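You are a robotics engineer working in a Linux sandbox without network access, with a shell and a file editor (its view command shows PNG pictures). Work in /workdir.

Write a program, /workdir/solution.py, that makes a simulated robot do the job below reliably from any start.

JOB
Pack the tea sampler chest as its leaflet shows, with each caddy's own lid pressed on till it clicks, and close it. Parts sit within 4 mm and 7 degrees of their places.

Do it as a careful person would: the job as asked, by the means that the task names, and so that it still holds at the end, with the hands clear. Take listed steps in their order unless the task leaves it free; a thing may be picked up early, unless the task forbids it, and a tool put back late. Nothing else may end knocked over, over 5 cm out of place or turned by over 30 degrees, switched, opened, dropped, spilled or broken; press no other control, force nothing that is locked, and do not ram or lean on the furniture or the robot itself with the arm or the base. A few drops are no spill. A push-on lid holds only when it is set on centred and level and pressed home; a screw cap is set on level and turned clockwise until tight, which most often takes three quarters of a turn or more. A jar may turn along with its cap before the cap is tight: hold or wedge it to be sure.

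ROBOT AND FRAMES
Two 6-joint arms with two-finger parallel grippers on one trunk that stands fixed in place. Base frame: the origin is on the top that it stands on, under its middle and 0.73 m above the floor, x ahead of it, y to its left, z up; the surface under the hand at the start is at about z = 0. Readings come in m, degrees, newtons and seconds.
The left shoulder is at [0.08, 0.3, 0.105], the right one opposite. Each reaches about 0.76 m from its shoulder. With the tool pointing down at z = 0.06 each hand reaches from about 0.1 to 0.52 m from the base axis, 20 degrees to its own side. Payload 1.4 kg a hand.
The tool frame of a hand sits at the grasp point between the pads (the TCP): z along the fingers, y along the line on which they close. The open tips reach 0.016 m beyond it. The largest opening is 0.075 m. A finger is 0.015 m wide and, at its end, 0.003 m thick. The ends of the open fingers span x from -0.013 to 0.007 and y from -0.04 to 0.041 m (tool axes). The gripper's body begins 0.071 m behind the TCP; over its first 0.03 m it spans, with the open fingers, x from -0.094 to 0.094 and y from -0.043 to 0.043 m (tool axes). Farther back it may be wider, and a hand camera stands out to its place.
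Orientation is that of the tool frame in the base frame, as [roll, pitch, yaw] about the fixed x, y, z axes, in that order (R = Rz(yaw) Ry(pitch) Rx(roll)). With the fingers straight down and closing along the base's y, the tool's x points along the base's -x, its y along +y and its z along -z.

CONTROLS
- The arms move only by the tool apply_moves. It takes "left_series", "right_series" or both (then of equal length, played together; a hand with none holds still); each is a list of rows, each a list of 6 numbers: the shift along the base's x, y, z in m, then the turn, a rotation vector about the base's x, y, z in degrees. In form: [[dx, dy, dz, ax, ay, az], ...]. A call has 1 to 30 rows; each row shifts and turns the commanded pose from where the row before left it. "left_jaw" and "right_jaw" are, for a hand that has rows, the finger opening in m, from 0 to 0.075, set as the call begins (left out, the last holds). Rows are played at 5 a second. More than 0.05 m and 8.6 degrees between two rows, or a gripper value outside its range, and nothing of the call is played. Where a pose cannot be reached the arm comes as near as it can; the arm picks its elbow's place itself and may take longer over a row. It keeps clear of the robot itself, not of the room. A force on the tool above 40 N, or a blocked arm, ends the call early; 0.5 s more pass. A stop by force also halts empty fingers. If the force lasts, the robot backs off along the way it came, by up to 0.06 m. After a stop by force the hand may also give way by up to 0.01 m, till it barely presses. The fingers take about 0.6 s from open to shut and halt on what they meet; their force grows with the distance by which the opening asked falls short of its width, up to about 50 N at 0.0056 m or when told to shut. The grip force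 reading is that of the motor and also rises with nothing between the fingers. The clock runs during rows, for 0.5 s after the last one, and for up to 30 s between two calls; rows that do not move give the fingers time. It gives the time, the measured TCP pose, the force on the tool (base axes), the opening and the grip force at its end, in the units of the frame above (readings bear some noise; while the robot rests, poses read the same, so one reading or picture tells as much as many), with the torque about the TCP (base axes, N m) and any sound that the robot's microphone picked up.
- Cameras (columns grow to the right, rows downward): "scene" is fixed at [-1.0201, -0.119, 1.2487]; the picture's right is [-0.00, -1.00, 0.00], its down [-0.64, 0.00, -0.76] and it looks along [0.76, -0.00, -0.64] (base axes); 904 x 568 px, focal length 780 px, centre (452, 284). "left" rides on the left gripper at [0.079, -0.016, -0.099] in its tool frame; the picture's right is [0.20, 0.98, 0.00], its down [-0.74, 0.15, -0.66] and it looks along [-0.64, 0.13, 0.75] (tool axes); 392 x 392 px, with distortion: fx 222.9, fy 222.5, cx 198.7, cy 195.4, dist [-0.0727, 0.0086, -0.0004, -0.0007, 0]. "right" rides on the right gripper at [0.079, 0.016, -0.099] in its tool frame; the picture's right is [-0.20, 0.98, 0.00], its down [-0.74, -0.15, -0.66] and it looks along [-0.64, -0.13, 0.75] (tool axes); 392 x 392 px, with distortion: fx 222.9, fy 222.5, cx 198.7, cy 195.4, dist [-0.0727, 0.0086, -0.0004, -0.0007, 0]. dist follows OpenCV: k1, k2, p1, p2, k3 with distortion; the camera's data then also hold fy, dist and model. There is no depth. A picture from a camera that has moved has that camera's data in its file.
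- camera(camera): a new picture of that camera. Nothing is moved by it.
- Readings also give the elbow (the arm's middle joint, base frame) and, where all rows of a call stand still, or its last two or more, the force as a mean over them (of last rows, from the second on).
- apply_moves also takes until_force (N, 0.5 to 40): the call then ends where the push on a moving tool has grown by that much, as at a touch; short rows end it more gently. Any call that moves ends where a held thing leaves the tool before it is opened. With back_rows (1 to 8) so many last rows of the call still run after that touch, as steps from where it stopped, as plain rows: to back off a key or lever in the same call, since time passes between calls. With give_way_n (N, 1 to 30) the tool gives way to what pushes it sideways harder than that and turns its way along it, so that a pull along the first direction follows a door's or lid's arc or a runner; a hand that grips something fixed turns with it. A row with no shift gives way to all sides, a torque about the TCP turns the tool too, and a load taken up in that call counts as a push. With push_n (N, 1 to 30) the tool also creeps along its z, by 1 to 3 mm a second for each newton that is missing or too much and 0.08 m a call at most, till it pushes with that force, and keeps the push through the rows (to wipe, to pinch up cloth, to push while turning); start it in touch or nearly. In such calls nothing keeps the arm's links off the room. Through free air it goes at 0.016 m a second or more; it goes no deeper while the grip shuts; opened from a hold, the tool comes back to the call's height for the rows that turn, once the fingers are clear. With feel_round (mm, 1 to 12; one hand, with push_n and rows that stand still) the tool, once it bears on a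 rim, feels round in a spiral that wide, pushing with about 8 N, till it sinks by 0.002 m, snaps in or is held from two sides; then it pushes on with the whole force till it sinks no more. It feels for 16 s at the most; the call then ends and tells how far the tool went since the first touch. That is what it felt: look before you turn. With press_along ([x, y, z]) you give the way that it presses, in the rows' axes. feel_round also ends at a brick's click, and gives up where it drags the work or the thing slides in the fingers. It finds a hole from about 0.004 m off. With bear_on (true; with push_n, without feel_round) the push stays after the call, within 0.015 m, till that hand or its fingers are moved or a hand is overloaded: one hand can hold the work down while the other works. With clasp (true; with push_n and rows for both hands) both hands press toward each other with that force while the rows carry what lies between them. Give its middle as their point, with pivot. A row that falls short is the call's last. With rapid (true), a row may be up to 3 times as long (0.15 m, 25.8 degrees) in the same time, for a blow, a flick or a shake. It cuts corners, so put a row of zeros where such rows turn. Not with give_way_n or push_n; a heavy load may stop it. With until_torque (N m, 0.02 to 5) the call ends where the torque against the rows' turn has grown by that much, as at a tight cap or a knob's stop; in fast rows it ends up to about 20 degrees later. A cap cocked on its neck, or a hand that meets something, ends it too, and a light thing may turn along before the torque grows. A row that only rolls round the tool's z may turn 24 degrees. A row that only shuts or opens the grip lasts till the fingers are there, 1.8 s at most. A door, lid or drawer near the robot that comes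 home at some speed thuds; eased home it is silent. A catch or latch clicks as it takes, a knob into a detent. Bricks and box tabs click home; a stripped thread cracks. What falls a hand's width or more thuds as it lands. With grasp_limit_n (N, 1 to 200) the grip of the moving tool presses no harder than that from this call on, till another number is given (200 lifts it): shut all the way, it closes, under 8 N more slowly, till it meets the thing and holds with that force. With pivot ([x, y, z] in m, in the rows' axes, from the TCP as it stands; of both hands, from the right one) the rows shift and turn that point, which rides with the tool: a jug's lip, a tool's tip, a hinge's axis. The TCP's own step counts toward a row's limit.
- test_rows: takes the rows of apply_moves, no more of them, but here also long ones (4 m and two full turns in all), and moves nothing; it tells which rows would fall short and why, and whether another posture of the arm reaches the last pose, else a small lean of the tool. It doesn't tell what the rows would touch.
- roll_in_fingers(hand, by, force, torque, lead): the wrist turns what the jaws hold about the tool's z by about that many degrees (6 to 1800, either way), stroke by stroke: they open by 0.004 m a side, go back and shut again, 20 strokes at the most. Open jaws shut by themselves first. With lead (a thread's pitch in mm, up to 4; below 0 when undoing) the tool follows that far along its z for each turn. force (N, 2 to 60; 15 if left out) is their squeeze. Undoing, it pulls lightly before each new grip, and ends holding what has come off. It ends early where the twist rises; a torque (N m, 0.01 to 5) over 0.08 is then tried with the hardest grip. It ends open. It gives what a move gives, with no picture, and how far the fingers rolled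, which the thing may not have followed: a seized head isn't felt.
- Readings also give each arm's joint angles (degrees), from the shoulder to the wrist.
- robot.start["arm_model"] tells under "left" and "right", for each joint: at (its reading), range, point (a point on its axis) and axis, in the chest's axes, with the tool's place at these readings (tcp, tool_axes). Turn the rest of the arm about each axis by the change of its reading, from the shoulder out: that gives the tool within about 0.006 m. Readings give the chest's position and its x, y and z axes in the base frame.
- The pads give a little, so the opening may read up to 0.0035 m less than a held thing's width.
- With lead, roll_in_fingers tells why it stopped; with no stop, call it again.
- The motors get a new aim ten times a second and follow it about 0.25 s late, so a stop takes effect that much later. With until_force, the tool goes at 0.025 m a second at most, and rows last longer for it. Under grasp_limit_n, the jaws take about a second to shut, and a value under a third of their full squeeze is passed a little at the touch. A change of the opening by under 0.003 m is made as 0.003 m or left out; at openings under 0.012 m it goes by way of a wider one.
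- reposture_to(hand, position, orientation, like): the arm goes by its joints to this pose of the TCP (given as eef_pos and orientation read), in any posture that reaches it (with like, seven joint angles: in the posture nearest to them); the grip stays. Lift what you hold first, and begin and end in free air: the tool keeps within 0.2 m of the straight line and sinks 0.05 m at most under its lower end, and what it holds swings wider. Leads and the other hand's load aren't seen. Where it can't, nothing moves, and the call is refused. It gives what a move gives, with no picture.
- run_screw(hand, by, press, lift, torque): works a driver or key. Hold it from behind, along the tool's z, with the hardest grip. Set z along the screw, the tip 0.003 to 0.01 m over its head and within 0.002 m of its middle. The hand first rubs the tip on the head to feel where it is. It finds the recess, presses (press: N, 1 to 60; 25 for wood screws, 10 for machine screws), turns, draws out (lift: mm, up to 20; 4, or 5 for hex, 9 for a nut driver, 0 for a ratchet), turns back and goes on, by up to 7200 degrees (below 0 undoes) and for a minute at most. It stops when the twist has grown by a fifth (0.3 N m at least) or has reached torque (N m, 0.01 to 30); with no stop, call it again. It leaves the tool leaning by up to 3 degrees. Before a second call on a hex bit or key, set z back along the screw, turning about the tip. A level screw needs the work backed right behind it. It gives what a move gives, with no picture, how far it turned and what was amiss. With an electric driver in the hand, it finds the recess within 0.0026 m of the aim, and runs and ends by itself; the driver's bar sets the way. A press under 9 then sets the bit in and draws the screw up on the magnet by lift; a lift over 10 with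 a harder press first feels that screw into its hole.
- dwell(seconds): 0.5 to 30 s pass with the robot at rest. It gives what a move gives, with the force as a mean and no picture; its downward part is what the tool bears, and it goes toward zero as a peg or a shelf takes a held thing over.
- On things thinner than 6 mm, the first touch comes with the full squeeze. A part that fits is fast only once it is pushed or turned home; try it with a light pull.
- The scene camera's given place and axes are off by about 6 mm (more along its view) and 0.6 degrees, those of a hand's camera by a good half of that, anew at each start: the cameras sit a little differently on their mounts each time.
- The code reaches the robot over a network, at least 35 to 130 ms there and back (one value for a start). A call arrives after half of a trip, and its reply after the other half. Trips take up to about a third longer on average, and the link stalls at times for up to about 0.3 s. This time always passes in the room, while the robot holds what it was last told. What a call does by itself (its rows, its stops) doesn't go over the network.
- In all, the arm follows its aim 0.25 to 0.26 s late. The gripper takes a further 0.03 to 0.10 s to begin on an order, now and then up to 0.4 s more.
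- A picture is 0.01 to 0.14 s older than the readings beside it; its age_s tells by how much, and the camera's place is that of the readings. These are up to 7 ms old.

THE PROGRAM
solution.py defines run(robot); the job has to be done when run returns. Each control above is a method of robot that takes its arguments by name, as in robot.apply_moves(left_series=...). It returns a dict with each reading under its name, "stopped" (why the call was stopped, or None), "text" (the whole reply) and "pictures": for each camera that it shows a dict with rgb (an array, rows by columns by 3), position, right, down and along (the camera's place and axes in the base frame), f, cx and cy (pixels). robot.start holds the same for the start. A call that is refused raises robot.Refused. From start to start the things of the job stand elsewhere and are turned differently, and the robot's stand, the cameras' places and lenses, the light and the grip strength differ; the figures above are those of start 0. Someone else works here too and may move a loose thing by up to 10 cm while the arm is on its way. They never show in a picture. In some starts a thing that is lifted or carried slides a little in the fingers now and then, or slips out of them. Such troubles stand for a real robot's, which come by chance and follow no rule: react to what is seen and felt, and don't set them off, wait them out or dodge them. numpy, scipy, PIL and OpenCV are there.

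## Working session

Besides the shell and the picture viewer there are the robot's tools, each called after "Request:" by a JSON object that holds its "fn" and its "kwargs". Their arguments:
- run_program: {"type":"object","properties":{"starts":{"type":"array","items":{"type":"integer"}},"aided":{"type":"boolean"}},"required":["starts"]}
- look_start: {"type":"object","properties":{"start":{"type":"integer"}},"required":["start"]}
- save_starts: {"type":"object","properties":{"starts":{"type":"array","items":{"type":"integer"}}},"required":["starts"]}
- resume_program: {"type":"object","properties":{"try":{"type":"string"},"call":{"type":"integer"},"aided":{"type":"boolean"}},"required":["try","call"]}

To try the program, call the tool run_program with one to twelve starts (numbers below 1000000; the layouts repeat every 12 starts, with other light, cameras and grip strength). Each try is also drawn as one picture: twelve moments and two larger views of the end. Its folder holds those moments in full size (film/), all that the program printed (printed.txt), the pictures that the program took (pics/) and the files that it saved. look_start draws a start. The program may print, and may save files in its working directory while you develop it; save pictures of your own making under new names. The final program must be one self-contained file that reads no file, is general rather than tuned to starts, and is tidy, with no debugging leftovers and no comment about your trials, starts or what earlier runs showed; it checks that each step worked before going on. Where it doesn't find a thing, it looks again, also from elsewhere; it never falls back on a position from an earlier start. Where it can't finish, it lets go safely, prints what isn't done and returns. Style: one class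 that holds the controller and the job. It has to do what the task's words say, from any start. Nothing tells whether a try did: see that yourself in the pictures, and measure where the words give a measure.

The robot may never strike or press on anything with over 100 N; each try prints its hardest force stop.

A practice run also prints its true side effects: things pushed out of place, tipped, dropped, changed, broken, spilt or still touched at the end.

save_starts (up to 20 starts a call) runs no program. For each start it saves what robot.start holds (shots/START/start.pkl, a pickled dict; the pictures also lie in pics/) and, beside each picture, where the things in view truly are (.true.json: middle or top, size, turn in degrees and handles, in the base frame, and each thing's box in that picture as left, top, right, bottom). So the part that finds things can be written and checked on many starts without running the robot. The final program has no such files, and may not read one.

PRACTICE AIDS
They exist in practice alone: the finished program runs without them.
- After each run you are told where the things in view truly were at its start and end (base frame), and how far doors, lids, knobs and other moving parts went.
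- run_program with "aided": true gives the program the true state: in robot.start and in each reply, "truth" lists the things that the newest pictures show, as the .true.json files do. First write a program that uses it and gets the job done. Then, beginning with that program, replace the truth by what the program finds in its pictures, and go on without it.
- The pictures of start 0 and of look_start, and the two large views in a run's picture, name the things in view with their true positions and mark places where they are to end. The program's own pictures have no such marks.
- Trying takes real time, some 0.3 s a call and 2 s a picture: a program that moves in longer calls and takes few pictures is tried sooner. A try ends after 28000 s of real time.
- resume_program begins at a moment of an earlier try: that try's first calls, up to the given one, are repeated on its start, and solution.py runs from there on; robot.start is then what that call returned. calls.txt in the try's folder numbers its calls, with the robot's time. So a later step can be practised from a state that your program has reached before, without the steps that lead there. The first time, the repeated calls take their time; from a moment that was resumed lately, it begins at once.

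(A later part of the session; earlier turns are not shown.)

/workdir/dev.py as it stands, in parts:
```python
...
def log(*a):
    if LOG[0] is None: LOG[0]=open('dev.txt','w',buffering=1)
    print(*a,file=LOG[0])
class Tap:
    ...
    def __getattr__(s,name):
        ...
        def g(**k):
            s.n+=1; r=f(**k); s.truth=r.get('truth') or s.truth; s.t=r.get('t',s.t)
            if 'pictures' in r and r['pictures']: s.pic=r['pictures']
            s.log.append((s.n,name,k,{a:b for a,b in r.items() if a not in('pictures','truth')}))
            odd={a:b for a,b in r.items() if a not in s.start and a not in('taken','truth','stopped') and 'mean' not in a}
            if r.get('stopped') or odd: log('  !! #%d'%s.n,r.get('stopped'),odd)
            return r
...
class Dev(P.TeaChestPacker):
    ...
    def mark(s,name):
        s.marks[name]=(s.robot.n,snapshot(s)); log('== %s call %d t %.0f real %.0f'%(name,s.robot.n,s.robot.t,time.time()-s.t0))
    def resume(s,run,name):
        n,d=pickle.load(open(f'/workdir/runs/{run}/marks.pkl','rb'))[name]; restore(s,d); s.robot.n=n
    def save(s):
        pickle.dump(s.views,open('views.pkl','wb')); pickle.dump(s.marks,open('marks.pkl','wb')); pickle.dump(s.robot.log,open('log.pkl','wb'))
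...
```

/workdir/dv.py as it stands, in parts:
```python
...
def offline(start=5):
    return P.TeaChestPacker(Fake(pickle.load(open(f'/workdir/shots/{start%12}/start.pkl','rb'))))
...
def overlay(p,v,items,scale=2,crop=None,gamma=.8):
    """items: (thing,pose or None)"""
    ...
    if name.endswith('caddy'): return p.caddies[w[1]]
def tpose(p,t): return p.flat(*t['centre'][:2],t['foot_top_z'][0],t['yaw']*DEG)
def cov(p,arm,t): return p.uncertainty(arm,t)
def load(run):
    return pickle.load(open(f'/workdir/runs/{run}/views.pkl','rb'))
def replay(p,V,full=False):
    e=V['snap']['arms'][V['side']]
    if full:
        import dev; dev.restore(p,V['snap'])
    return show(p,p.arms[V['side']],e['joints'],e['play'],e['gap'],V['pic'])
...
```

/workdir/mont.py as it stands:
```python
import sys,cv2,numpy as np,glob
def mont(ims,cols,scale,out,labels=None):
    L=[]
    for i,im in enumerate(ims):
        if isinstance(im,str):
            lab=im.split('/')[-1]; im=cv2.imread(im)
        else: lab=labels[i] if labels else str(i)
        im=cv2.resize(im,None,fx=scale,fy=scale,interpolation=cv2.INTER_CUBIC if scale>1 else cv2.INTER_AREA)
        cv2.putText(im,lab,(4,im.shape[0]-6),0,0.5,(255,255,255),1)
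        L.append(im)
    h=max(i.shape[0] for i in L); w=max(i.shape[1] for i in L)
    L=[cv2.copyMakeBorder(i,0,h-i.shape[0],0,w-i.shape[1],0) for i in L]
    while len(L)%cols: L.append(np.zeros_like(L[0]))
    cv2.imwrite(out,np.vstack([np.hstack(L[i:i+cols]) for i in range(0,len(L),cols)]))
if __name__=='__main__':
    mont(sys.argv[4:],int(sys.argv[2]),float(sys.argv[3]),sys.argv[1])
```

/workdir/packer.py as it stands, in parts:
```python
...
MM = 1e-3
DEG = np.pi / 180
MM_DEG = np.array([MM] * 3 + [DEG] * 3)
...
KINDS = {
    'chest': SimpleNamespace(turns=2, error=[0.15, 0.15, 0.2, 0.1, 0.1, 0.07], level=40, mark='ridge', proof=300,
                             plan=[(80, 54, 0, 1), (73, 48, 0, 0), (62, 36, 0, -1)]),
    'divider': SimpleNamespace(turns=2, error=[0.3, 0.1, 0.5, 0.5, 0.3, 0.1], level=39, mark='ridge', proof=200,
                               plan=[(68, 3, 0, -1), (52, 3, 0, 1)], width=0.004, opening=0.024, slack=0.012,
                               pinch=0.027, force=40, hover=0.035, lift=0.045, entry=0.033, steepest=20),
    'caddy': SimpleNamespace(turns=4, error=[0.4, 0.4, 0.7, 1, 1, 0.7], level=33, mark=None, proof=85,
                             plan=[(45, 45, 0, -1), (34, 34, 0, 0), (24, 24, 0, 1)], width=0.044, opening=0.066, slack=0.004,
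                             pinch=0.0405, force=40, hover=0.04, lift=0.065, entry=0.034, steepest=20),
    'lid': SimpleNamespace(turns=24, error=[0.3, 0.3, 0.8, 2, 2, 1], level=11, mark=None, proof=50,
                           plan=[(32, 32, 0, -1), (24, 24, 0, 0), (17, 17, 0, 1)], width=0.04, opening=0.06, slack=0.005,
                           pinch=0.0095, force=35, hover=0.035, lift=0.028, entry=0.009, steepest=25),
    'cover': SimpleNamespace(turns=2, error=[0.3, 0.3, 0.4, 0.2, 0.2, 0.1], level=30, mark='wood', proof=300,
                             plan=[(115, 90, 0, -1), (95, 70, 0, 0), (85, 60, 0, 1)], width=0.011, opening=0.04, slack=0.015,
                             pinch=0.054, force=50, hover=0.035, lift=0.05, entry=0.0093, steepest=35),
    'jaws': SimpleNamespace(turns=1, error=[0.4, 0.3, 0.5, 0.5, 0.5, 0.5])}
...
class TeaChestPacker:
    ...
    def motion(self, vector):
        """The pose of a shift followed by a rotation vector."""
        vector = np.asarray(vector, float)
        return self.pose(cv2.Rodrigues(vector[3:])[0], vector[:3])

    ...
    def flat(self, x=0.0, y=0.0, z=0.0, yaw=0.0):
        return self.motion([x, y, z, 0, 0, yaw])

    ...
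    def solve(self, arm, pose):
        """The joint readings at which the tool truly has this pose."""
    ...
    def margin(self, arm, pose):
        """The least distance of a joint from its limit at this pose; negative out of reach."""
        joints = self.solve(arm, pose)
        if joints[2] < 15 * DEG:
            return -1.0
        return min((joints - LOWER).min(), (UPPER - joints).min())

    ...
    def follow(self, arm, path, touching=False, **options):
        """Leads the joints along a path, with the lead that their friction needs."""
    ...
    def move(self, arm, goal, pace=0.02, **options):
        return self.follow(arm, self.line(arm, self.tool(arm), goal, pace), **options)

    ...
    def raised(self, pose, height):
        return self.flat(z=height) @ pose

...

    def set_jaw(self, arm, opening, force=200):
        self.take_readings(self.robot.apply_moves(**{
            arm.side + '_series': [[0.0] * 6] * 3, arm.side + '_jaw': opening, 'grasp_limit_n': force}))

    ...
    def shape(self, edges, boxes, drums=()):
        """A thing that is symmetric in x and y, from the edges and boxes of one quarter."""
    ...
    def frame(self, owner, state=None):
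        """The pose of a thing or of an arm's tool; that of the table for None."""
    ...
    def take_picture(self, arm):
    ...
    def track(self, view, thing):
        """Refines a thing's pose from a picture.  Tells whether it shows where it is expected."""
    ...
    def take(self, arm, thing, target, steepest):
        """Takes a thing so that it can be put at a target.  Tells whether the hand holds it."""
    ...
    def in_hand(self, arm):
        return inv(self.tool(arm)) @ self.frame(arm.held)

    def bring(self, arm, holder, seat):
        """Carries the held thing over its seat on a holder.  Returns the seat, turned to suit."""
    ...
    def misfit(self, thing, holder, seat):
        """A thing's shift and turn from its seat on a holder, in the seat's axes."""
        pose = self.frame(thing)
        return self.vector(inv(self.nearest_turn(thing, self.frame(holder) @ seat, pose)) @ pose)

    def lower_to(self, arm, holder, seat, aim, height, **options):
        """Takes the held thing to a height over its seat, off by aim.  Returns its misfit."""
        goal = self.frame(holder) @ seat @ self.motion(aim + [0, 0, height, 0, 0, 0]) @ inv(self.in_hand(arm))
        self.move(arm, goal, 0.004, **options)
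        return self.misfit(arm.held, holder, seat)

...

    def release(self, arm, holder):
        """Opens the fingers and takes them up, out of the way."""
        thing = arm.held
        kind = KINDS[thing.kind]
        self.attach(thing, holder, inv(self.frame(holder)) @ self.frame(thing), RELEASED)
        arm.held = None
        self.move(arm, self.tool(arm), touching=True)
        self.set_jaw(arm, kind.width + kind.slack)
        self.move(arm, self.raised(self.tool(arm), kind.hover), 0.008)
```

```bash
cd /workdir && cut -c1-130 runs/009_start12/dev.txt; sed -n '/surveyed/,$p' runs/009_start14/dev.txt | cut -c1-130
```

```text
   v0 track jaws True n106 s0.76 e496 [ 0.7  2.  -2.8  0.1 -0.  -0.1]
  !! #2 None {"left joints allow a turn about the tool's z of": [120.0, -120.0]}
   #2 jaw 30 -> 29.5 0.0
   v1 track jaws True n96 s0.73 e398 [ 0.   0.  -0.1  0.   0.   0. ]
  !! #4 None {"left joints allow a turn about the tool's z of": [120.0, -120.0]}
   #4 jaw 70 -> 69.5 0.0
  !! #5 None {"left joints allow a turn about the tool's z of": [130.0, -130.0]}
   v2 track jaws True n97 s0.70 e415 [ 2.6  1.5 -2.7 -0.1 -0.  -0.1]
  !! #7 None {"right joints allow a turn about the tool's z of": [120.0, -120.0]}
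   #7 jaw 30 -> 30.2 0.1
   v3 track jaws True n101 s0.78 e454 [ 0.   0.1 -0.1 -0.   0.1  0. ]
  !! #9 None {"right joints allow a turn about the tool's z of": [120.0, -120.0]}
   #9 jaw 70 -> 70.3 0.1
  !! #10 None {"right joints allow a turn about the tool's z of": [120.0, -120.0]}
   v4 search chest True [376.2 -59.3  -0. ]
  !! #12 None {"right joints allow a turn about the tool's z of": [130.0, -110.0]}
   v5 track chest True n373 s0.94 e1294 [ 1.4 -3.9  0.1 -0.1 -0.1 -0.1]
  !! #14 None {"right joints allow a turn about the tool's z of": [30.0, -210.0]}
   v6 track chest True n417 s0.96 e1958 [-0.9 -0.1  0.9 -0.1  0.5  0. ]
  !! #16 None {"right joints allow a turn about the tool's z of": [120.0, -120.0]}
   v7 track chest True n441 s0.90 e1702 [-0.8  0.1  0.  -0.   0.2  0.1]
  !! #18 None {"right joints allow a turn about the tool's z of": [200.0, -30.0]}
   v8 track chest True n410 s0.91 e1768 [-0.1  0.3  0.4  0.1  0.1  0. ]
  !! #20 None {"right joints allow a turn about the tool's z of": [130.0, -110.0]}
   v9 track chest True n396 s0.83 e1734 [-0.6  0.3  0.4  0.1  0.1 -0. ]
  !! #22 None {"right joints allow a turn about the tool's z of": [120.0, -120.0]}
  !! #24 None {"right joints allow a turn about the tool's z of": [120.0, -120.0]}
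  !! #26 None {"right joints allow a turn about the tool's z of": [120.0, -120.0]}
  !! #28 None {"right joints allow a turn about the tool's z of": [120.0, -130.0]}
  !! #30 None {"right joints allow a turn about the tool's z of": [130.0, -130.0]}
  !! #32 None {"right joints allow a turn about the tool's z of": [120.0, -130.0]}
  !! #34 None {"right joints allow a turn about the tool's z of": [120.0, -120.0]}
  !! #36 None {"right joints allow a turn about the tool's z of": [120.0, -120.0]}
   v10 search long divider True [ 172.9 -123.4    5. ]
   v10 search short divider True [ 136.7 -178.9    5. ]
   v10 search short divider True [ 153.3 -151.     5. ]
   v10 search red caddy True [270.  164.6   0. ]
   v10 search yellow caddy True [197.9 -27.9  -0. ]
   v10 search green caddy False 
   v10 search blue caddy True [115.6  57.3   0. ]
   v10 search purple caddy True [357.8 114.1   0. ]
   v10 search black caddy False 
   v10 search red lid True [ 354.1 -341.9   -0. ]
   v10 search yellow lid True [ 493.7 -355.9   -0. ]
   v10 search green lid True [ 395.7 -241.8    0. ]
   v10 search blue lid True [ 503.8 -265.    -0. ]
   v10 search purple lid True [ 428.4 -304.3    0. ]
   v10 search black lid True [ 337.  -183.8   -0. ]
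   v10 search chest lid True [ 561.8 -179.     0. ]
== surveyed call 37 t 47 real 122
  plan right long divider (0, 35)
  !! #38 None {"right joints allow a turn about the tool's z of": [210.0, -40.0]}
   v18 track long divider True n134 s0.89 e691 [-0.6  0.2 -0.3 -0.   0.3  0.2]
  !! #40 None {"right joints allow a turn about the tool's z of": [210.0, -30.0]}
  !! #41 None {"right joints allow a turn about the tool's z of": [210.0, -40.0]}
   v19 track long divider True n99 s0.68 e443 [-0.4 -0.2  0.1 -0.   0.2  0.1]
  !! #43 None {"right joints allow a turn about the tool's z of": [210.0, -40.0]}
   #43 jaw 0 -> 3.1 50.1
  !! #44 None {"right joints allow a turn about the tool's z of": [210.0, -30.0]}
== took0 call 44 t 89 real 171
  !! #45 None {"right joints allow a turn about the tool's z of": [80.0, -160.0]}
  !! #46 None {"right joints allow a turn about the tool's z of": [40.0, -200.0]}
   v20 track long divider True n83 s1.00 e645 [-0.1 -0.2 -0.8  0.1  0.2  0.1]
   v20 track chest True n401 s0.96 e2025 [-0.4  0.1 -0.2  0.   0.   0.1]
== brought0 call 47 t 98 real 196
  !! #48 None {"right joints allow a turn about the tool's z of": [40.0, -200.0]}
   #48 to 37.0 -> [ 0.7  0.2 36.9  0.1 -0.2  0.1] F [2.1 0.3 0.1]
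   v21 track long divider True n83 s1.00 e659 [ 0.1  0.   0.3  0.  -0.3  0. ]
   v21 track chest True n387 s0.95 e1965 [ 0.1  0.2  0.2  0.1 -0.   0. ]
  !! #50 None {"right joints allow a turn about the tool's z of": [40.0, -200.0]}
   #50 to 26.0 -> [ 0.5 -0.5 24.5 -0.2 -0.1 -0.2] F [0.6 0.5 0.7]
  !! #51 None {"right joints allow a turn about the tool's z of": [40.0, -200.0]}
   #51 to 13.5 -> [ 0.3 -0.8 12.1 -0.2 -0.   0.1] F [-0.1  0.   0.1]
  !! #52 None {"right joints allow a turn about the tool's z of": [40.0, -200.0]}
   #52 to 1.1 -> [ 0.2 -0.8  0.7 -0.2  0.  -0.2] F [ 2.6  1.8 -0.3]
  !! #53 None {"right joints allow a turn about the tool's z of": [40.0, -200.0]}
  !! #54 None {"right joints allow a turn about the tool's z of": [40.0, -200.0]}
   #54 jaw 16 -> 15.9 0.1
  !! #55 None {"right joints allow a turn about the tool's z of": [40.0, -200.0]}
   v22 track chest True n388 s0.97 e2159 [ 0.2 -0.7  0.1 -0.1  0.  -0.1]
   v22 track long divider True n92 s1.00 e537 [ 0.1  0.1 -2.8  0.2 -0.5  0. ]
== put0 call 56 t 109 real 220
  plan right short divider (5, 33)
  !! #57 None {"right joints allow a turn about the tool's z of": [160.0, -90.0]}
  !! #58 None {"right joints allow a turn about the tool's z of": [60.0, -40.0]}
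   v23 track short divider True n87 s0.65 e417 [-0.4  0.6 -0.1  0.  -0.   0.1]
  !! #60 None {"right joints allow a turn about the tool's z of": [50.0, -40.0]}
  !! #61 None {"right joints allow a turn about the tool's z of": [40.0, -10.0]}
   v24 track short divider True n74 s0.65 e373 [-0.5  0.2  1.5 -0.   0.7 -0.1]
  !! #63 None {"right joints allow a turn about the tool's z of": [50.0, -40.0]}
  !! #64 None {"right joints allow a turn about the tool's z of": [50.0, -40.0]}
   #64 jaw 0 -> 3.0 49.7
  !! #65 None {"right joints allow a turn about the tool's z of": [220.0, -40.0]}
== took1 call 65 t 127 real 252
  !! #66 None {"right joints allow a turn about the tool's z of": [130.0, -100.0]}
   v25 track short divider True n67 s0.46 e406 [ 0.4 -0.  -1.2  0.   0.1  0. ]
   v25 track chest True n324 s0.86 e1462 [-0.7  0.1  0.1 -0.   0.1  0. ]
== brought1 call 67 t 132 real 267
  !! #68 None {"right joints allow a turn about the tool's z of": [130.0, -100.0]}
   #68 to 37.0 -> [-0.  -0.7 36.5  0.2  0.1 -0. ] F [1.4 1.3 0.6]
   v26 track short divider True n76 s1.00 e607 [ 0.1 -0.  -0.6  0.  -0.1  0. ]
   v26 track chest True n316 s0.85 e1457 [ 0.6 -0.1  0.1  0.   0.  -0.1]
  !! #70 None {"right joints allow a turn about the tool's z of": [130.0, -100.0]}
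   #70 to 26.0 -> [-0.7 -0.9 25.  -0.2  0.1  0. ] F [2.2 1.7 0.3]
  !! #71 None {"right joints allow a turn about the tool's z of": [130.0, -100.0]}
   #71 to 14.0 -> [-0.6 -0.1 19.8 -0.3 -0.  -0. ] F [1.7 0.8 5.4]
  !! #72 None {"right joints allow a turn about the tool's z of": [130.0, -100.0]}
   #72 to 23.8 -> [-1.  -0.1 21.8 -0.2  0.1  0.1] F [-1.5 -0.9 -0.9]
  !! #73 None {"right joints allow a turn about the tool's z of": [130.0, -100.0]}
   #73 to 10.8 -> [ 0.6 -0.4 16.6 -0.4 -0.3 -0.2] F [1.6 2.6 6.2]
  !! #74 None {"right joints allow a turn about the tool's z of": [130.0, -100.0]}
   #74 to 20.6 -> [-0.8 -0.7 20.2 -0.1  0.1  0.1] F [-4.5 -2.3 -0.9]
  !! #75 None {"right joints allow a turn about the tool's z of": [130.0, -100.0]}
   #75 to 9.2 -> [ 0.2 -0.3 14.8 -0.2 -0.2  0.1] F [2.5 1.  6. ]
  !! #76 None {"right joints allow a turn about the tool's z of": [130.0, -100.0]}
   #76 to 18.8 -> [-1.2  0.1 17.  -0.1  0.2  0.1] F [-2.4 -2.5 -1.6]
  !! #77 None {"right joints allow a turn about the tool's z of": [130.0, -100.0]}
   #77 to 6.0 -> [ 1.3 -0.5 10.9 -0.2 -0.4  0.1] F [2.2 1.5 6.2]
  !! #78 None {"right joints allow a turn about the tool's z of": [130.0, -100.0]}
   #78 to 14.9 -> [-0.4  0.3 13.3 -0.1 -0.1 -0. ] F [ 1.6  0.7 -1. ]
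  !! #79 None {"right joints allow a turn about the tool's z of": [130.0, -100.0]}
   #79 to 2.3 -> [ 0.5 -0.2 10.7 -0.3 -0.6  0.1] F [3.5 2.1 8.2]
  !! #80 None {"right joints allow a turn about the tool's z of": [130.0, -100.0]}
   #80 to 14.7 -> [-0.1  0.5 14.5 -0.1 -0.2 -0. ] F [-2.1 -1.2 -0.8]
  !! #81 None {"right joints allow a turn about the tool's z of": [130.0, -100.0]}
   #81 to 3.5 -> [ 0.9 -0.  10.6 -0.3 -0.7 -0.2] F [0.7 0.9 5. ]
  !! #82 None {"right joints allow a turn about the tool's z of": [130.0, -100.0]}
   #82 to 14.6 -> [-1.5  0.  13.7 -0.2 -0.1  0.2] F [-1.6 -0.8 -1.5]
  !! #83 None {"right joints allow a turn about the tool's z of": [130.0, -100.0]}
   #83 to 2.7 -> [-0.2 -0.1 10.7 -0.3 -0.7  0. ] F [3.1 2.7 7.5]
  !! #84 None {"right joints allow a turn about the tool's z of": [130.0, -100.0]}
   #84 to 14.7 -> [-1.5 -0.2 14.  -0.1 -0.  -0.1] F [-1.6 -0.6 -0.2]
  !! #85 None {"right joints allow a turn about the tool's z of": [130.0, -100.0]}
   #85 to 3.0 -> [ 0.  -0.3 10.7 -0.3 -0.6  0.2] F [1.9 1.5 7.3]
  !! #86 None {"right joints allow a turn about the tool's z of": [130.0, -100.0]}
   #86 to 14.7 -> [-1.1  0.2 14.6 -0.2 -0.1  0.1] F [-4.1 -2.3 -1.3]
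  !! #87 None {"right joints allow a turn about the tool's z of": [130.0, -100.0]}
   #87 to 3.6 -> [-0.  -0.1 10.4 -0.3 -0.5  0.1] F [3.4 3.1 7.8]
  !! #88 None {"right joints allow a turn about the tool's z of": [130.0, -100.0]}
   #88 to 14.4 -> [-1.4  0.3 15.  -0.2 -0.1  0.2] F [-2.  -1.4 -0.8]
  !! #89 None {"right joints allow a turn about the tool's z of": [130.0, -100.0]}
   #89 to 4.0 -> [-0.3  0.1 10.9 -0.3 -0.6  0.1] F [2.5 2.1 6.8]
  !! #90 None {"right joints allow a turn about the tool's z of": [130.0, -100.0]}
   #90 to 14.9 -> [-1.9  0.6 13.6 -0.1  0.1 -0.1] F [-1.3 -1.4  0.3]
  !! #91 None {"right joints allow a turn about the tool's z of": [130.0, -100.0]}
   #91 to 2.6 -> [-0.3  0.2 10.6 -0.3 -0.7 -0.2] F [-0.7  0.7  4.8]
  !! #92 None {"right joints allow a turn about the tool's z of": [130.0, -100.0]}
   #92 to 14.6 -> [-1.4  0.4 14.9 -0.2 -0.2  0.1] F [-3.1 -1.8 -2.4]
  !! #93 None {"right joints allow a turn about the tool's z of": [130.0, -100.0]}
   #93 to 3.9 -> [-0.4  0.3 10.7 -0.3 -0.5  0.1] F [1.9 0.6 5.1]
  !! #94 None {"right joints allow a turn about the tool's z of": [130.0, -100.0]}
   #94 to 14.7 -> [-1.5  0.4 15.  -0.2  0.1 -0.2] F [-0.6 -0.9  0.4]
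  !! #95 None {"right joints allow a turn about the tool's z of": [130.0, -100.0]}
   #95 to 4.0 -> [-0.4  0.3 10.7 -0.2 -0.2 -0.1] F [2.  1.3 5.7]
  !! #96 None {"right joints allow a turn about the tool's z of": [130.0, -100.0]}
   #96 to 14.7 -> [-1.2  0.6 12.7 -0.1  0.2 -0.1] F [1.  0.6 0.4]
  !! #97 None {"right joints allow a turn about the tool's z of": [130.0, -100.0]}
   #97 to 1.7 -> [ 0.4  0.3 10.8 -0.2 -0.5  0.1] F [3.8 2.3 6.6]
  !! #98 None {"right joints allow a turn about the tool's z of": [130.0, -100.0]}
   #98 to 14.8 -> [-1.2  0.2 14.7 -0.   0.  -0.1] F [-1.7 -1.7 -0.2]
  !! #99 None {"right joints allow a turn about the tool's z of": [130.0, -100.0]}
  !! #100 None {"right joints allow a turn about the tool's z of": [130.0, -100.0]}
   #100 jaw 16 -> 16.1 0.1
  !! #101 None {"right joints allow a turn about the tool's z of": [130.0, -100.0]}
   v27 track chest True n321 s0.84 e1364 [-0.3 -0.7 -0.1 -0.1  0.   0. ]
   v27 track short divider True n46 s0.42 e-66 [ 0.4 -0.3 -0.3  0.2  0.6  1.8]
== put1 call 102 t 175 real 368
== surveyed call 37 t 51 real 128
  plan right long divider (0, 35)
  !! #38 None {"right joints allow a turn about the tool's z of": [200.0, -50.0]}
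   v18 track long divider True n126 s0.89 e588 [ 0.3 -0.1 -0.7 -0.   0.2 -0. ]
  !! #40 None {"right joints allow a turn about the tool's z of": [200.0, -50.0]}
  !! #41 None {"right joints allow a turn about the tool's z of": [200.0, -50.0]}
   v19 track long divider True n84 s0.58 e160 [-0.4  0.  -0.6  0.   0.3  0. ]
  !! #43 None {"right joints allow a turn about the tool's z of": [200.0, -50.0]}
   #43 jaw 0 -> 3.3 35.3
  !! #44 None {"right joints allow a turn about the tool's z of": [200.0, -50.0]}
== took0 call 44 t 93 real 178
  !! #45 None {"right joints allow a turn about the tool's z of": [80.0, -160.0]}
  !! #46 None {"right joints allow a turn about the tool's z of": [50.0, -190.0]}
   v20 track long divider True n77 s0.76 e499 [-0.7 -0.2 -0.6  0.1  0.5  0.1]
   v20 track chest True n408 s0.90 e1941 [ 0.2 -0.   0.   0.  -0.1 -0.1]
== brought0 call 47 t 103 real 206
  !! #48 None {"right joints allow a turn about the tool's z of": [50.0, -190.0]}
   #48 to 37.0 -> [ 0.1 -0.9 34.6 -0.4 -0.1  0.2] F [ 0.6  0.1 -0.2]
   v21 track long divider True n79 s0.84 e550 [-0.6 -0.1 -0.7  0.1  1.2 -0.2]
   v21 track chest True n408 s0.92 e2057 [ 0.  -0.1  0.1 -0.  -0.   0. ]
  !! #50 None {"right joints allow a turn about the tool's z of": [50.0, -200.0]}
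   #50 to 26.0 -> [ 1.2 -0.  28.1  0.4 -0.2 -0.2] F [1.8 0.2 0.7]
  !! #51 None {"right joints allow a turn about the tool's z of": [50.0, -200.0]}
   #51 to 17.1 -> [ 1.3  0.3 18.   0.3 -0.2 -0.2] F [-2.4 -0.8  1.6]
  !! #52 None {"right joints allow a turn about the tool's z of": [50.0, -190.0]}
   #52 to 7.0 -> [ 0.5  0.1 14.7  0.4 -0.3  0.2] F [-1.3 -0.8  3.9]
  !! #53 None {"right joints allow a turn about the tool's z of": [50.0, -200.0]}
   #53 to 18.7 -> [ 0.3  0.1 19.2 -0.  -0.1 -0.2] F [-1.4 -0.4 -0.9]
  !! #54 None {"right joints allow a turn about the tool's z of": [50.0, -190.0]}
   #54 to 8.2 -> [ 0.5  0.3 14.6  0.1 -0.2 -0.1] F [0.2 0.2 5.2]
  !! #55 None {"right joints allow a turn about the tool's z of": [50.0, -190.0]}
   #55 to 18.6 -> [ 0.  -0.1 20.7  0.2 -0.3  0. ] F [ 0.2  0.3 -1.3]
  !! #56 None {"right joints allow a turn about the tool's z of": [50.0, -200.0]}
   #56 to 9.7 -> [-0.1  0.5 14.4  0.3 -0.2 -0.1] F [ 0.3 -0.2  4.2]
  !! #57 None {"right joints allow a turn about the tool's z of": [50.0, -190.0]}
   #57 to 18.4 -> [-0.4 -0.  19.4  0.2 -0.1  0.2] F [-0.4  0.5 -1.3]
  !! #58 None {"right joints allow a turn about the tool's z of": [50.0, -200.0]}
   #58 to 8.4 -> [-0.4  0.2 14.2  0.2 -0.1 -0.1] F [0.1 0.6 5.3]
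  !! #59 None {"right joints allow a turn about the tool's z of": [50.0, -190.0]}
   #59 to 18.2 -> [-0.2  0.1 18.7  0.2 -0.1  0. ] F [ 0.5  0.  -1.4]
  !! #60 None {"right joints allow a turn about the tool's z of": [50.0, -190.0]}
   #60 to 7.7 -> [-0.2  0.3 13.   0.3 -0.1  0. ] F [0.2 0.6 6.3]
  !! #61 None {"right joints allow a turn about the tool's z of": [50.0, -190.0]}
   #61 to 17.0 -> [-0.5 -0.2 17.7  0.1 -0.   0. ] F [-0.2  0.2 -1.8]
  !! #62 None {"right joints allow a turn about the tool's z of": [50.0, -190.0]}
   #62 to 6.7 -> [-0.   0.2 12.6  0.3 -0.1  0.2] F [-0.1  1.6  4.8]
  !! #63 None {"right joints allow a turn about the tool's z of": [50.0, -200.0]}
   #63 to 16.6 -> [ 0.2 -0.  18.2  0.3 -0.2 -0.1] F [-0.8  0.1 -1.4]
  !! #64 None {"right joints allow a turn about the tool's z of": [50.0, -190.0]}
   #64 to 7.2 -> [ 0.4 -0.1 12.3  0.4 -0.2 -0.1] F [-0.3  1.1  5.1]
  !! #65 None {"right joints allow a turn about the tool's z of": [50.0, -190.0]}
   #65 to 16.3 -> [ 0.1 -1.2 15.8 -0.  -0.1  0.1] F [-0.9 -0.9 -0.5]
  !! #66 None {"right joints allow a turn about the tool's z of": [50.0, -200.0]}
   #66 to 4.8 -> [ 0.  -0.2 11.7  0.2 -0.2 -0.1] F [0.  0.7 5.8]
  !! #67 None {"right joints allow a turn about the tool's z of": [50.0, -190.0]}
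   #67 to 15.7 -> [-0.1 -0.2 16.4  0.  -0.   0.2] F [-1.8  0.2 -1.5]
  !! #68 None {"right joints allow a turn about the tool's z of": [50.0, -200.0]}
   #68 to 5.4 -> [ 0.1 -0.  11.5  0.1 -0.1 -0.1] F [ 0.  -0.5  5.2]
  !! #69 None {"right joints allow a turn about the tool's z of": [50.0, -190.0]}
   #69 to 15.5 -> [-0.1 -0.1 17.   0.2 -0.1 -0. ] F [ 0.7  0.  -0.7]
  !! #70 None {"right joints allow a turn about the tool's z of": [50.0, -190.0]}
   #70 to 6.0 -> [-0.   0.  11.4  0.2 -0.1 -0. ] F [0.8 0.6 4.4]
  !! #71 None {"right joints allow a turn about the tool's z of": [50.0, -190.0]}
   #71 to 15.4 -> [-0.4 -0.9 16.   0.2 -0.1  0.2] F [ 0.1  0.1 -1.4]
  !! #72 None {"right joints allow a turn about the tool's z of": [50.0, -200.0]}
   #72 to 5.0 -> [-0.  -0.1 10.8  0.3 -0.2 -0.1] F [-0.7 -0.4  5.5]
  !! #73 None {"right joints allow a turn about the tool's z of": [50.0, -190.0]}
   #73 to 14.8 -> [-0.2 -0.6 15.2 -0.1 -0.   0.2] F [-2.2 -0.1 -0.1]
  !! #74 None {"right joints allow a turn about the tool's z of": [50.0, -190.0]}
   #74 to 4.2 -> [-0.1 -0.2 10.3  0.  -0.   0.2] F [0.3 0.7 5.2]
  !! #75 None {"right joints allow a turn about the tool's z of": [50.0, -200.0]}
   #75 to 14.3 -> [-0.  -0.  15.5  0.1 -0.  -0.1] F [-0.7 -0.7 -1.2]
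  !! #76 None {"right joints allow a turn about the tool's z of": [50.0, -190.0]}
   #76 to 4.5 -> [ 0.1 -0.  10.   0.1 -0.1 -0. ] F [ 0.  -0.5  5.2]
  !! #77 None {"right joints allow a turn about the tool's z of": [50.0, -190.0]}
   #77 to 14.0 -> [-0.  -0.3 14.3  0.1 -0.  -0. ] F [ 0.6  0.  -0.9]
  !! #78 None {"right joints allow a turn about the tool's z of": [50.0, -190.0]}
   #78 to 3.3 -> [ 0.2  0.   8.6  0.2 -0.1  0.1] F [0.3 0.4 5.7]
  !! #79 None {"right joints allow a turn about the tool's z of": [50.0, -200.0]}
   #79 to 12.6 -> [-0.6 -0.3 13.9  0.1 -0.  -0.2] F [-0.4 -0.3 -0.7]
  !! #80 None {"right joints allow a turn about the tool's z of": [50.0, -200.0]}
  !! #81 None {"right joints allow a turn about the tool's z of": [50.0, -200.0]}
   #81 jaw 16 -> 16.2 0.1
  !! #82 None {"right joints allow a turn about the tool's z of": [50.0, -200.0]}
   v22 track chest True n423 s0.95 e2002 [-0.   0.   0.3  0.   0.   0.1]
   v22 track long divider True n99 s0.79 e483 [ 1.5  0.3 -2.6 -0.2 -2.5 -0.4]
== put0 call 83 t 149 real 324
```

```bash
cd /workdir && sed -i "s/and 'mean' not in a}/and 'mean' not in a and 'allow' not in a}/" dev.py && ls runs/009_start12/film runs/009_start12/pics | tail -20 && python - <<'E'
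from dv import *
ims=[]
for s,idx in ((12,(26,27)),(14,(21,22))):
    V=load(f'009_start{s}'); p=offline(s)
    for i in idx:
        v=replay(p,V[i],True); ims.append(overlay(p,v,[],1.2)[:380]); print([ (t['name'],t['centre'],t['yaw'],t['tilt'],t['foot_top_z']) for t in V[i]['truth'] if 'divider' in t['name'] and t['centre'][0]>.3])
mont(ims,2,1,'v/a.png')
E
```

```text
046_right.json
046_right.png
049_right.json
049_right.png
056_right.json
056_right.png
058_right.json
058_right.png
067_right.json
067_right.png
071_right.json
071_right.png
074_right.json
074_right.png
081_right.json
081_right.png
083_right.json
083_right.png
121_right.json
121_right.png
[('long divider', [0.37, -0.062, 0.023], 139.0, 0, [0.006, 0.04]), ('short divider', [0.39, -0.079, 0.062], -131.0, 1, [0.044, 0.079])]
[('long divider', [0.37, -0.063, 0.023], 139.0, 0, [0.006, 0.04]), ('short divider', [0.39, -0.078, 0.04], -131.0, 15, [0.011, 0.07])]
[('long divider', [0.344, -0.195, 0.061], 128.0, 1, [0.043, 0.078])]
[('long divider', [0.346, -0.196, 0.035], 128.0, 9, [0.006, 0.064])]
```

View /workdir/v/a.png

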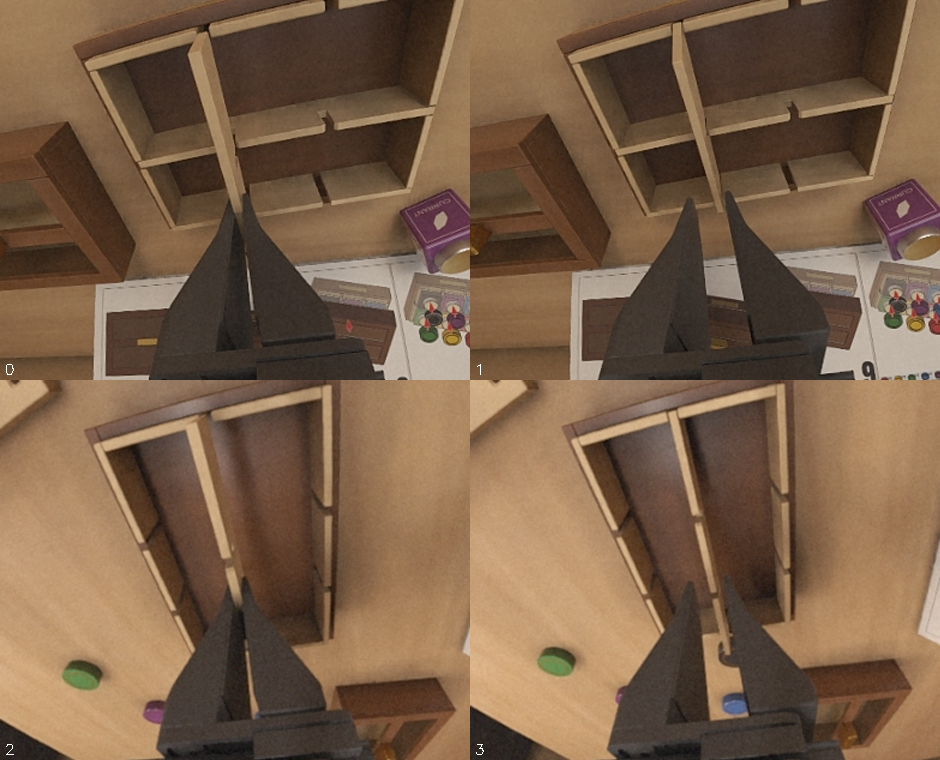

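```bash
cd /workdir && python - <<'E'
s=open('packer.py').read()
old=s[s.index("    def lower_to(self"):s.index("    def release(self")]
new='''    def over_seat(self, arm, holder, seat, offset):
        """The tool's pose at which the held thing has this offset from its seat."""
        return self.frame(holder) @ seat @ self.flat(*offset) @ inv(self.in_hand(arm))

    def lower_to(self, arm, holder, seat, height, **options):
        """Takes the held thing to a height over its seat.  Returns its misfit there."""
        self.move(arm, self.over_seat(arm, holder, seat, [0, 0, height]), 0.004, **options)
        return self.misfit(arm.held, holder, seat)

    def sway_down(self, arm, holder, seat, top, bottom, sway):
        """Lowers the held thing slowly while swaying it, so that edges that catch slip into place."""
        heights = np.arange(top, bottom, -0.4 * MM)
        phases = 2 * np.pi * np.arange(len(heights))
        offsets = np.c_[sway[0] * np.sin(phases / 6), sway[1] * np.sin(phases / 8), heights]
        self.follow(arm, [self.solve(arm, self.over_seat(arm, holder, seat, offset)) for offset in offsets],
                    touching=True)
        return self.misfit(arm.held, holder, seat)

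    def insert(self, arm, holder, seat):
        """Lowers the held thing into its seat.  Tells whether the hand got all the way down."""
        thing = arm.held
        kind = KINDS[thing.kind]
        self.lower_to(arm, holder, seat, kind.entry + 5 * MM)
        view = self.take_picture(arm)
        for seen in (thing, self.chest):
            self.track(view, seen)
        self.sway_down(arm, holder, seat, kind.entry + 2 * MM, kind.free, kind.sway)
        return self.lower_to(arm, holder, seat, -5 * MM, touching=True)[2] < 2 * MM

'''
s=s.replace(old,new)
s=s.replace("entry=0.033, steepest=20","entry=0.034, free=0.011, sway=(0.0025, 0.0015), steepest=20")
s=s.replace("entry=0.034, steepest=20","entry=0.034, free=0.025, sway=(0.001, 0.001), steepest=20")
s=s.replace("entry=0.0093, steepest=35","entry=0.0093, free=0.0, sway=(0.0025, 0.0025), steepest=35")
open('packer.py','w').write(s)
d=open('dev.py').read()
old=d[d.index("    def lower_to("):d.index("    def set_jaw")]
d=d.replace(old,'''    def lower_to(s,arm,h,seat,height,**k):
        m=super().lower_to(arm,h,seat,height,**k); log(f'   #{s.robot.n} to {height/MM:.1f} ->',m/MM_DEG,'F',arm.force); return m
    def sway_down(s,arm,h,seat,top,bot,sway):
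        m=super().sway_down(arm,h,seat,top,bot,sway); log(f'   #{s.robot.n} sway {bot/MM:.1f} ->',m/MM_DEG,'F',arm.force); return m
    def peek(s,t):
        s.take_picture(s.right); c=s.frame(t)[:2,3]
        x=min([x for x in s.robot.truth if x['name'].split()[-1]==t.name.split()[-1]],key=lambda x:norm(x['centre'][:2]-c)); log('   TRUE',x['centre'],x['yaw'],x['tilt'],x['foot_top_z'])
''')
open('dev.py','w').write(d)
E
cat > solution.py <<'E'
import sys; sys.path.insert(0,'/workdir')
from dev import *
def run(robot):
    p=Dev(robot); a=p.right
    try:
        p.resume('009_start14','took0')
        seats=[p.flat(z=.006),p.flat(.0255,0,.006,np.pi/2),p.flat(-.0255,0,.006,np.pi/2)]
        for i,(t,seat) in enumerate(zip(p.dividers,seats)):
            if not a.held and not p.take(a,t,p.frame(p.chest)@seat,20): print('no take'); break
            p.mark(f'took{i}')
            seat=p.bring(a,p.chest,seat); p.mark(f'brought{i}')
            ok=p.insert(a,p.chest,seat); p.release(a,p.chest)
            v=p.take_picture(a); p.track(v,p.chest); p.track(v,t); print(ok,p.misfit(t,p.chest,seat)/MM_DEG); p.mark(f'put{i}')
            if not ok: break
    finally: p.save()
E
grep -n "" runs/009_start14/calls.txt | sed -n '42,47p' | cut -c1-150
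```

```text
42:42 89.0 s camera
43:43 91.4 s apply_moves
44:44 93.4 s apply_moves
45:45 100.1 s apply_moves
46:46 103.1 s apply_moves
47:47 103.3 s camera
```

Request:
{"fn": "resume_program", "kwargs": {"try": "009_start14", "call": 44, "aided": true}}

```text
start 14: the program ran to its end; ended at 126 s after 13 calls; force stops 0; side effects: none; picture: runs/010_start14/film.png
truly, at the start (base frame, m): sampler chest middle [0.345, -0.195, 0.02], turned -52.0 degrees; long divider middle [0.145, -0.108, 0.022], turned -41.0 degrees; short divider middle [0.102, -0.158, 0.022], turned -41.0 degrees; short divider middle [0.124, -0.133, 0.022], turned -41.0 degrees; small red caddy middle [0.249, 0.012, 0.028], turned -47.0 degrees; small yellow caddy middle [0.242, -0.088, 0.028], turned -44.0 degrees; small green caddy middle [0.102, 0.07, 0.028], turned -69.0 degrees; small blue caddy middle [0.196, 0.062, 0.028], turned -54.0 degrees; small purple caddy middle [0.349, -0.026, 0.028], turned -67.0 degrees; small black caddy middle [0.175, -0.02, 0.028], turned -50.0 degrees; glazed chest lid middle [0.621, -0.347, 0.033], turned -57.0 degrees; red caddy lid middle [0.429, -0.553, 0.007], turned -20.0 degrees; yellow caddy lid middle [0.531, -0.471, 0.007], turned -46.0 degrees; green caddy lid middle [0.257, -0.411, 0.007], turned -22.0 degrees; blue caddy lid middle [0.491, -0.405, 0.007], turned -17.0 degrees; purple caddy lid middle [0.355, -0.45, 0.007], turned -28.0 degrees
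truly, at the end (base frame, m): sampler chest middle [0.345, -0.195, 0.02], turned -52.0 degrees; long divider middle [0.346, -0.195, 0.035], turned 128.0 degrees; short divider middle [0.101, -0.158, 0.022], turned -41.0 degrees; short divider middle [0.123, -0.133, 0.022], turned -41.0 degrees; small red caddy middle [0.249, 0.012, 0.028], turned -47.0 degrees; small yellow caddy middle [0.242, -0.088, 0.028], turned -44.0 degrees; small green caddy middle [0.102, 0.07, 0.028], turned -69.0 degrees; small blue caddy middle [0.196, 0.062, 0.028], turned -54.0 degrees; small purple caddy middle [0.349, -0.026, 0.028], turned -67.0 degrees; small black caddy middle [0.175, -0.02, 0.028], turned -50.0 degrees; glazed chest lid middle [0.621, -0.347, 0.033], turned -57.0 degrees; red caddy lid middle [0.429, -0.553, 0.007], turned -20.0 degrees; yellow caddy lid middle [0.531, -0.471, 0.007], turned -46.0 degrees; green caddy lid middle [0.257, -0.411, 0.007], turned -22.0 degrees; blue caddy lid middle [0.491, -0.405, 0.007], turned -17.0 degrees; purple caddy lid middle [0.355, -0.45, 0.007], turned -28.0 degrees
False [ 0.8  0.5 11.7  0.4 -3.  -0.6]
```

```bash
cd /workdir && cut -c1-130 runs/010_start14/dev.txt; python - <<'E'
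from dv import *
ims=[]
V=load('010_start14'); p=offline(14)
for i in (1,2):
    v=replay(p,V[i],True); 
    ims.append(overlay(p,v,[],3)[30:850,330:830]); ims.append(overlay(p,v,[(p.dividers[0],None),(p.chest,None)],3)[30:850,330:830])
mont(ims,4,.8,'v/a.png')
E
```

```text
== took0 call 44 t 0 real 0
   v0 track long divider True n78 s0.85 e525 [-0.4 -0.1 -0.3  0.2 -0.1  0.2]
   v0 track chest True n416 s0.94 e2031 [ 0.2  0.2  0.2  0.  -0.1 -0. ]
== brought0 call 47 t 103 real 22
   #48 to 39.0 -> [-1.1 -1.  37.6 -0.5  0.2  0.2] F [-1.6  0.1  0.6]
   v1 track long divider True n77 s0.75 e501 [-0.6 -0.1 -0.3  0.   0.9 -0.1]
   v1 track chest True n407 s0.92 e2020 [ 0.1 -0.2  0.  -0.   0.  -0. ]
   #52 sway 11.0 -> [ 2.4  0.5 20.5  0.7 -0.8  0.2] F [0.7 0.8 4.3]
   #53 to -5.0 -> [ 0.   0.8  9.8  0.8 -0.3 -0.2] F [-0.9  0.6 12.4]
   #55 jaw 16 -> 16.2 0.1
   v2 track chest True n400 s0.90 e1961 [-0.1  0.4  0.1  0.   0.  -0.1]
   v2 track long divider True n117 s0.71 e575 [ 0.8 -0.3  1.9 -0.4 -2.8 -0.4]
== put0 call 57 t 126 real 65
```

View /workdir/v/a.png

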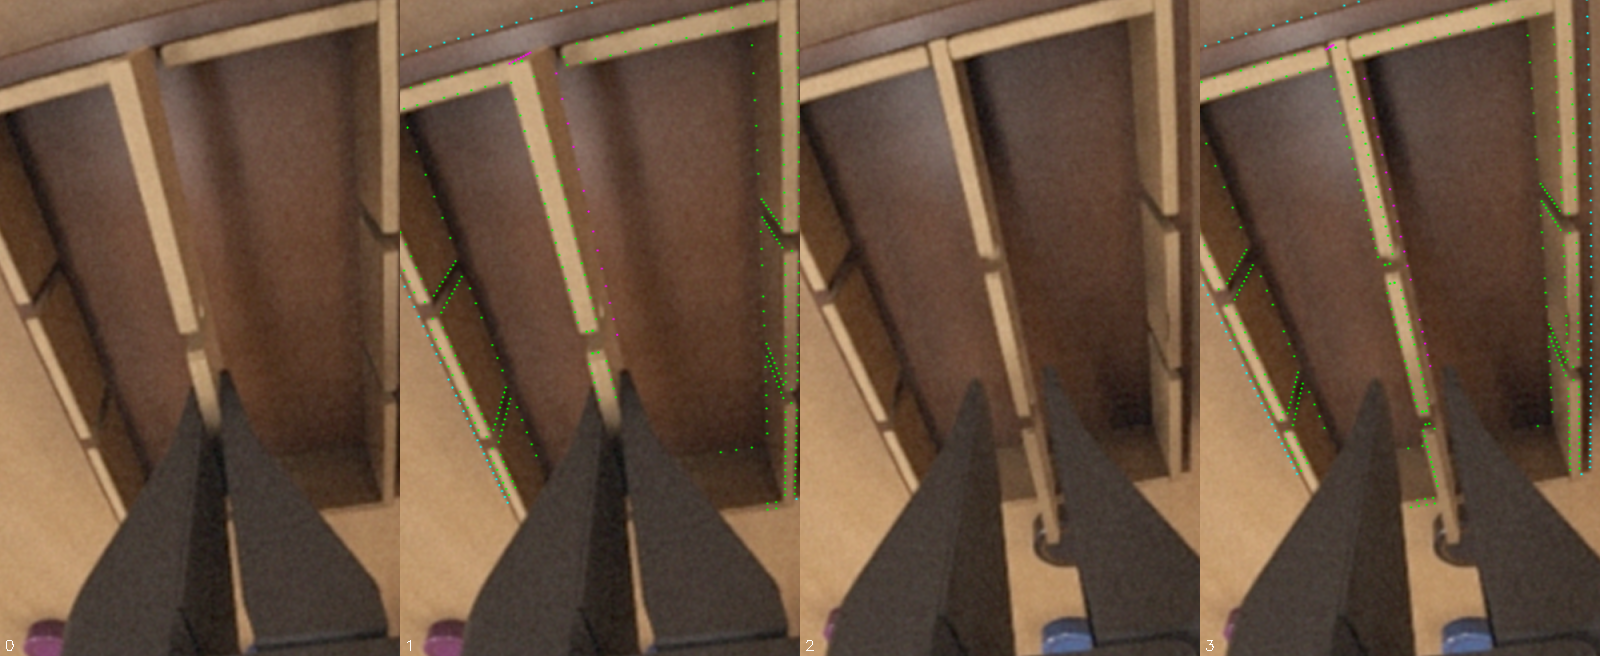

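```bash
cd /workdir && python - <<'E'
s=open('packer.py').read()
old=s[s.index("    def over_seat(self"):s.index("    def release(self")]
new='''    def guide(self, arm, holder, seat, *waypoints, sway=(0, 0), touching=True):
        """Leads the held thing through offsets from its seat, and returns its misfit.

        A waypoint gives the rows to take, x, y and z in mm, and roll and pitch in degrees.
        Swaying in x and y lets edges that catch slip into place.
        """
        origin, grasp = self.frame(holder) @ seat, inv(self.in_hand(arm))
        last, path = self.misfit(arm.held, holder, seat) / MM_DEG, []
        for rows, *offset in waypoints:
            offset = np.r_[offset, np.zeros(6 - len(offset))]
            for step in np.linspace(last, offset, rows + 1)[1:]:
                step[:2] += sway * np.sin(2 * np.pi * len(path) / np.array([8, 6]))
                path.append(self.solve(arm, origin @ self.motion(step * MM_DEG) @ grasp))
            last = offset
        self.follow(arm, path, touching)
        return self.misfit(arm.held, holder, seat) / MM_DEG

    def recheck(self, arm):
        view = self.take_picture(arm)
        for thing in (arm.held, self.chest):
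            self.track(view, thing)

    def slot_in(self, arm, seat):
        """Puts the held divider in: one end first, then against that wall, then level and down."""
        chest, half = self.chest, arm.held.shape.size[0] / MM
        pose, grasp = self.raised(self.frame(chest) @ seat, 0.04), inv(self.in_hand(arm))
        end = max((1, -1), key=lambda end: self.margin(arm, pose @ self.motion([0, 0, 0, 0, 0.1 * end, 0]) @ grasp))
        pitch = end * 5.5 / half / DEG
        self.guide(arm, chest, seat, (5, -1.5 * end, 0, 44, 0, pitch), touching=False)
        self.recheck(arm)
        self.guide(arm, chest, seat, (28, -1.5 * end, 0, 25, 0, pitch), sway=(0, 1.5))
        self.guide(arm, chest, seat, (4, 5 * end, 0, 25, 0, pitch), (2, 5 * end, 0, 25, 0, pitch),
                   (10, 4 * end, 0, 18, 0, 0))
        if half < 60:
            self.guide(arm, chest, seat, (4, 0, 0, 17), (20, 0, 0, 8), sway=(4, 0))
        return self.guide(arm, chest, seat, (8, 0, 0, -5))[2] < 2

'''
s=s.replace(old,new)
s=s.replace("entry=0.034, free=0.011, sway=(0.0025, 0.0015), ","").replace("entry=0.034, free=0.025, sway=(0.001, 0.001), ","").replace("entry=0.0093, free=0.0, sway=(0.0025, 0.0025), ","").replace("entry=0.009, ","")
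open('packer.py','w').write(s)
d=open('dev.py').read()
old=d[d.index("    def lower_to("):d.index("    def peek")]
d=d.replace(old,'''    def guide(s,arm,h,seat,*w,**k):
        m=super().guide(arm,h,seat,*w,**k); log(f'   #{s.robot.n} to',np.array(w[-1][1:],float),'->',m,'F',arm.force); return m
''')
open('dev.py','w').write(d)
E
sed -i 's/p.insert(a,p.chest,seat)/p.slot_in(a,seat)/' solution.py
```

```text
(no output)
```

Request:
{"fn": "resume_program", "kwargs": {"try": "009_start14", "call": 44, "aided": true}}

```text
start 14: the program ran to its end; ended at 179 s after 38 calls; force stops 0; side effects: none; picture: runs/011_start14/film.png
truly, at the start (base frame, m): sampler chest middle [0.345, -0.195, 0.02], turned -52.0 degrees; long divider middle [0.145, -0.108, 0.022], turned -41.0 degrees; short divider middle [0.102, -0.158, 0.022], turned -41.0 degrees; short divider middle [0.124, -0.133, 0.022], turned -41.0 degrees; small red caddy middle [0.249, 0.012, 0.028], turned -47.0 degrees; small yellow caddy middle [0.242, -0.088, 0.028], turned -44.0 degrees; small green caddy middle [0.102, 0.07, 0.028], turned -69.0 degrees; small blue caddy middle [0.196, 0.062, 0.028], turned -54.0 degrees; small purple caddy middle [0.349, -0.026, 0.028], turned -67.0 degrees; small black caddy middle [0.175, -0.02, 0.028], turned -50.0 degrees; glazed chest lid middle [0.621, -0.347, 0.033], turned -57.0 degrees; red caddy lid middle [0.429, -0.553, 0.007], turned -20.0 degrees; yellow caddy lid middle [0.531, -0.471, 0.007], turned -46.0 degrees; green caddy lid middle [0.257, -0.411, 0.007], turned -22.0 degrees; blue caddy lid middle [0.491, -0.405, 0.007], turned -17.0 degrees; purple caddy lid middle [0.355, -0.45, 0.007], turned -28.0 degrees
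truly, at the end (base frame, m): sampler chest middle [0.342, -0.193, 0.02], turned -52.0 degrees; long divider middle [0.342, -0.193, 0.023], turned 128.0 degrees; short divider middle [0.357, -0.213, 0.023], turned -142.0 degrees; short divider middle [0.123, -0.134, 0.022], turned -41.0 degrees; small red caddy middle [0.249, 0.012, 0.028], turned -47.0 degrees; small yellow caddy middle [0.242, -0.088, 0.028], turned -44.0 degrees; small green caddy middle [0.102, 0.07, 0.028], turned -69.0 degrees; small blue caddy middle [0.196, 0.062, 0.028], turned -54.0 degrees; small purple caddy middle [0.349, -0.026, 0.028], turned -67.0 degrees; small black caddy middle [0.175, -0.02, 0.028], turned -50.0 degrees; glazed chest lid middle [0.621, -0.347, 0.033], turned -57.0 degrees; red caddy lid middle [0.429, -0.553, 0.007], turned -20.0 degrees; yellow caddy lid middle [0.531, -0.471, 0.007], turned -46.0 degrees; green caddy lid middle [0.257, -0.411, 0.007], turned -22.0 degrees; blue caddy lid middle [0.491, -0.405, 0.007], turned -17.0 degrees; purple caddy lid middle [0.355, -0.45, 0.007], turned -28.0 degrees
True [ 0.4 -0.9 -1.3 -0.8 -0.1  0.1]
True [ 0.3  0.3 -0.5  0.5 -1.   0.2]
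no take
```

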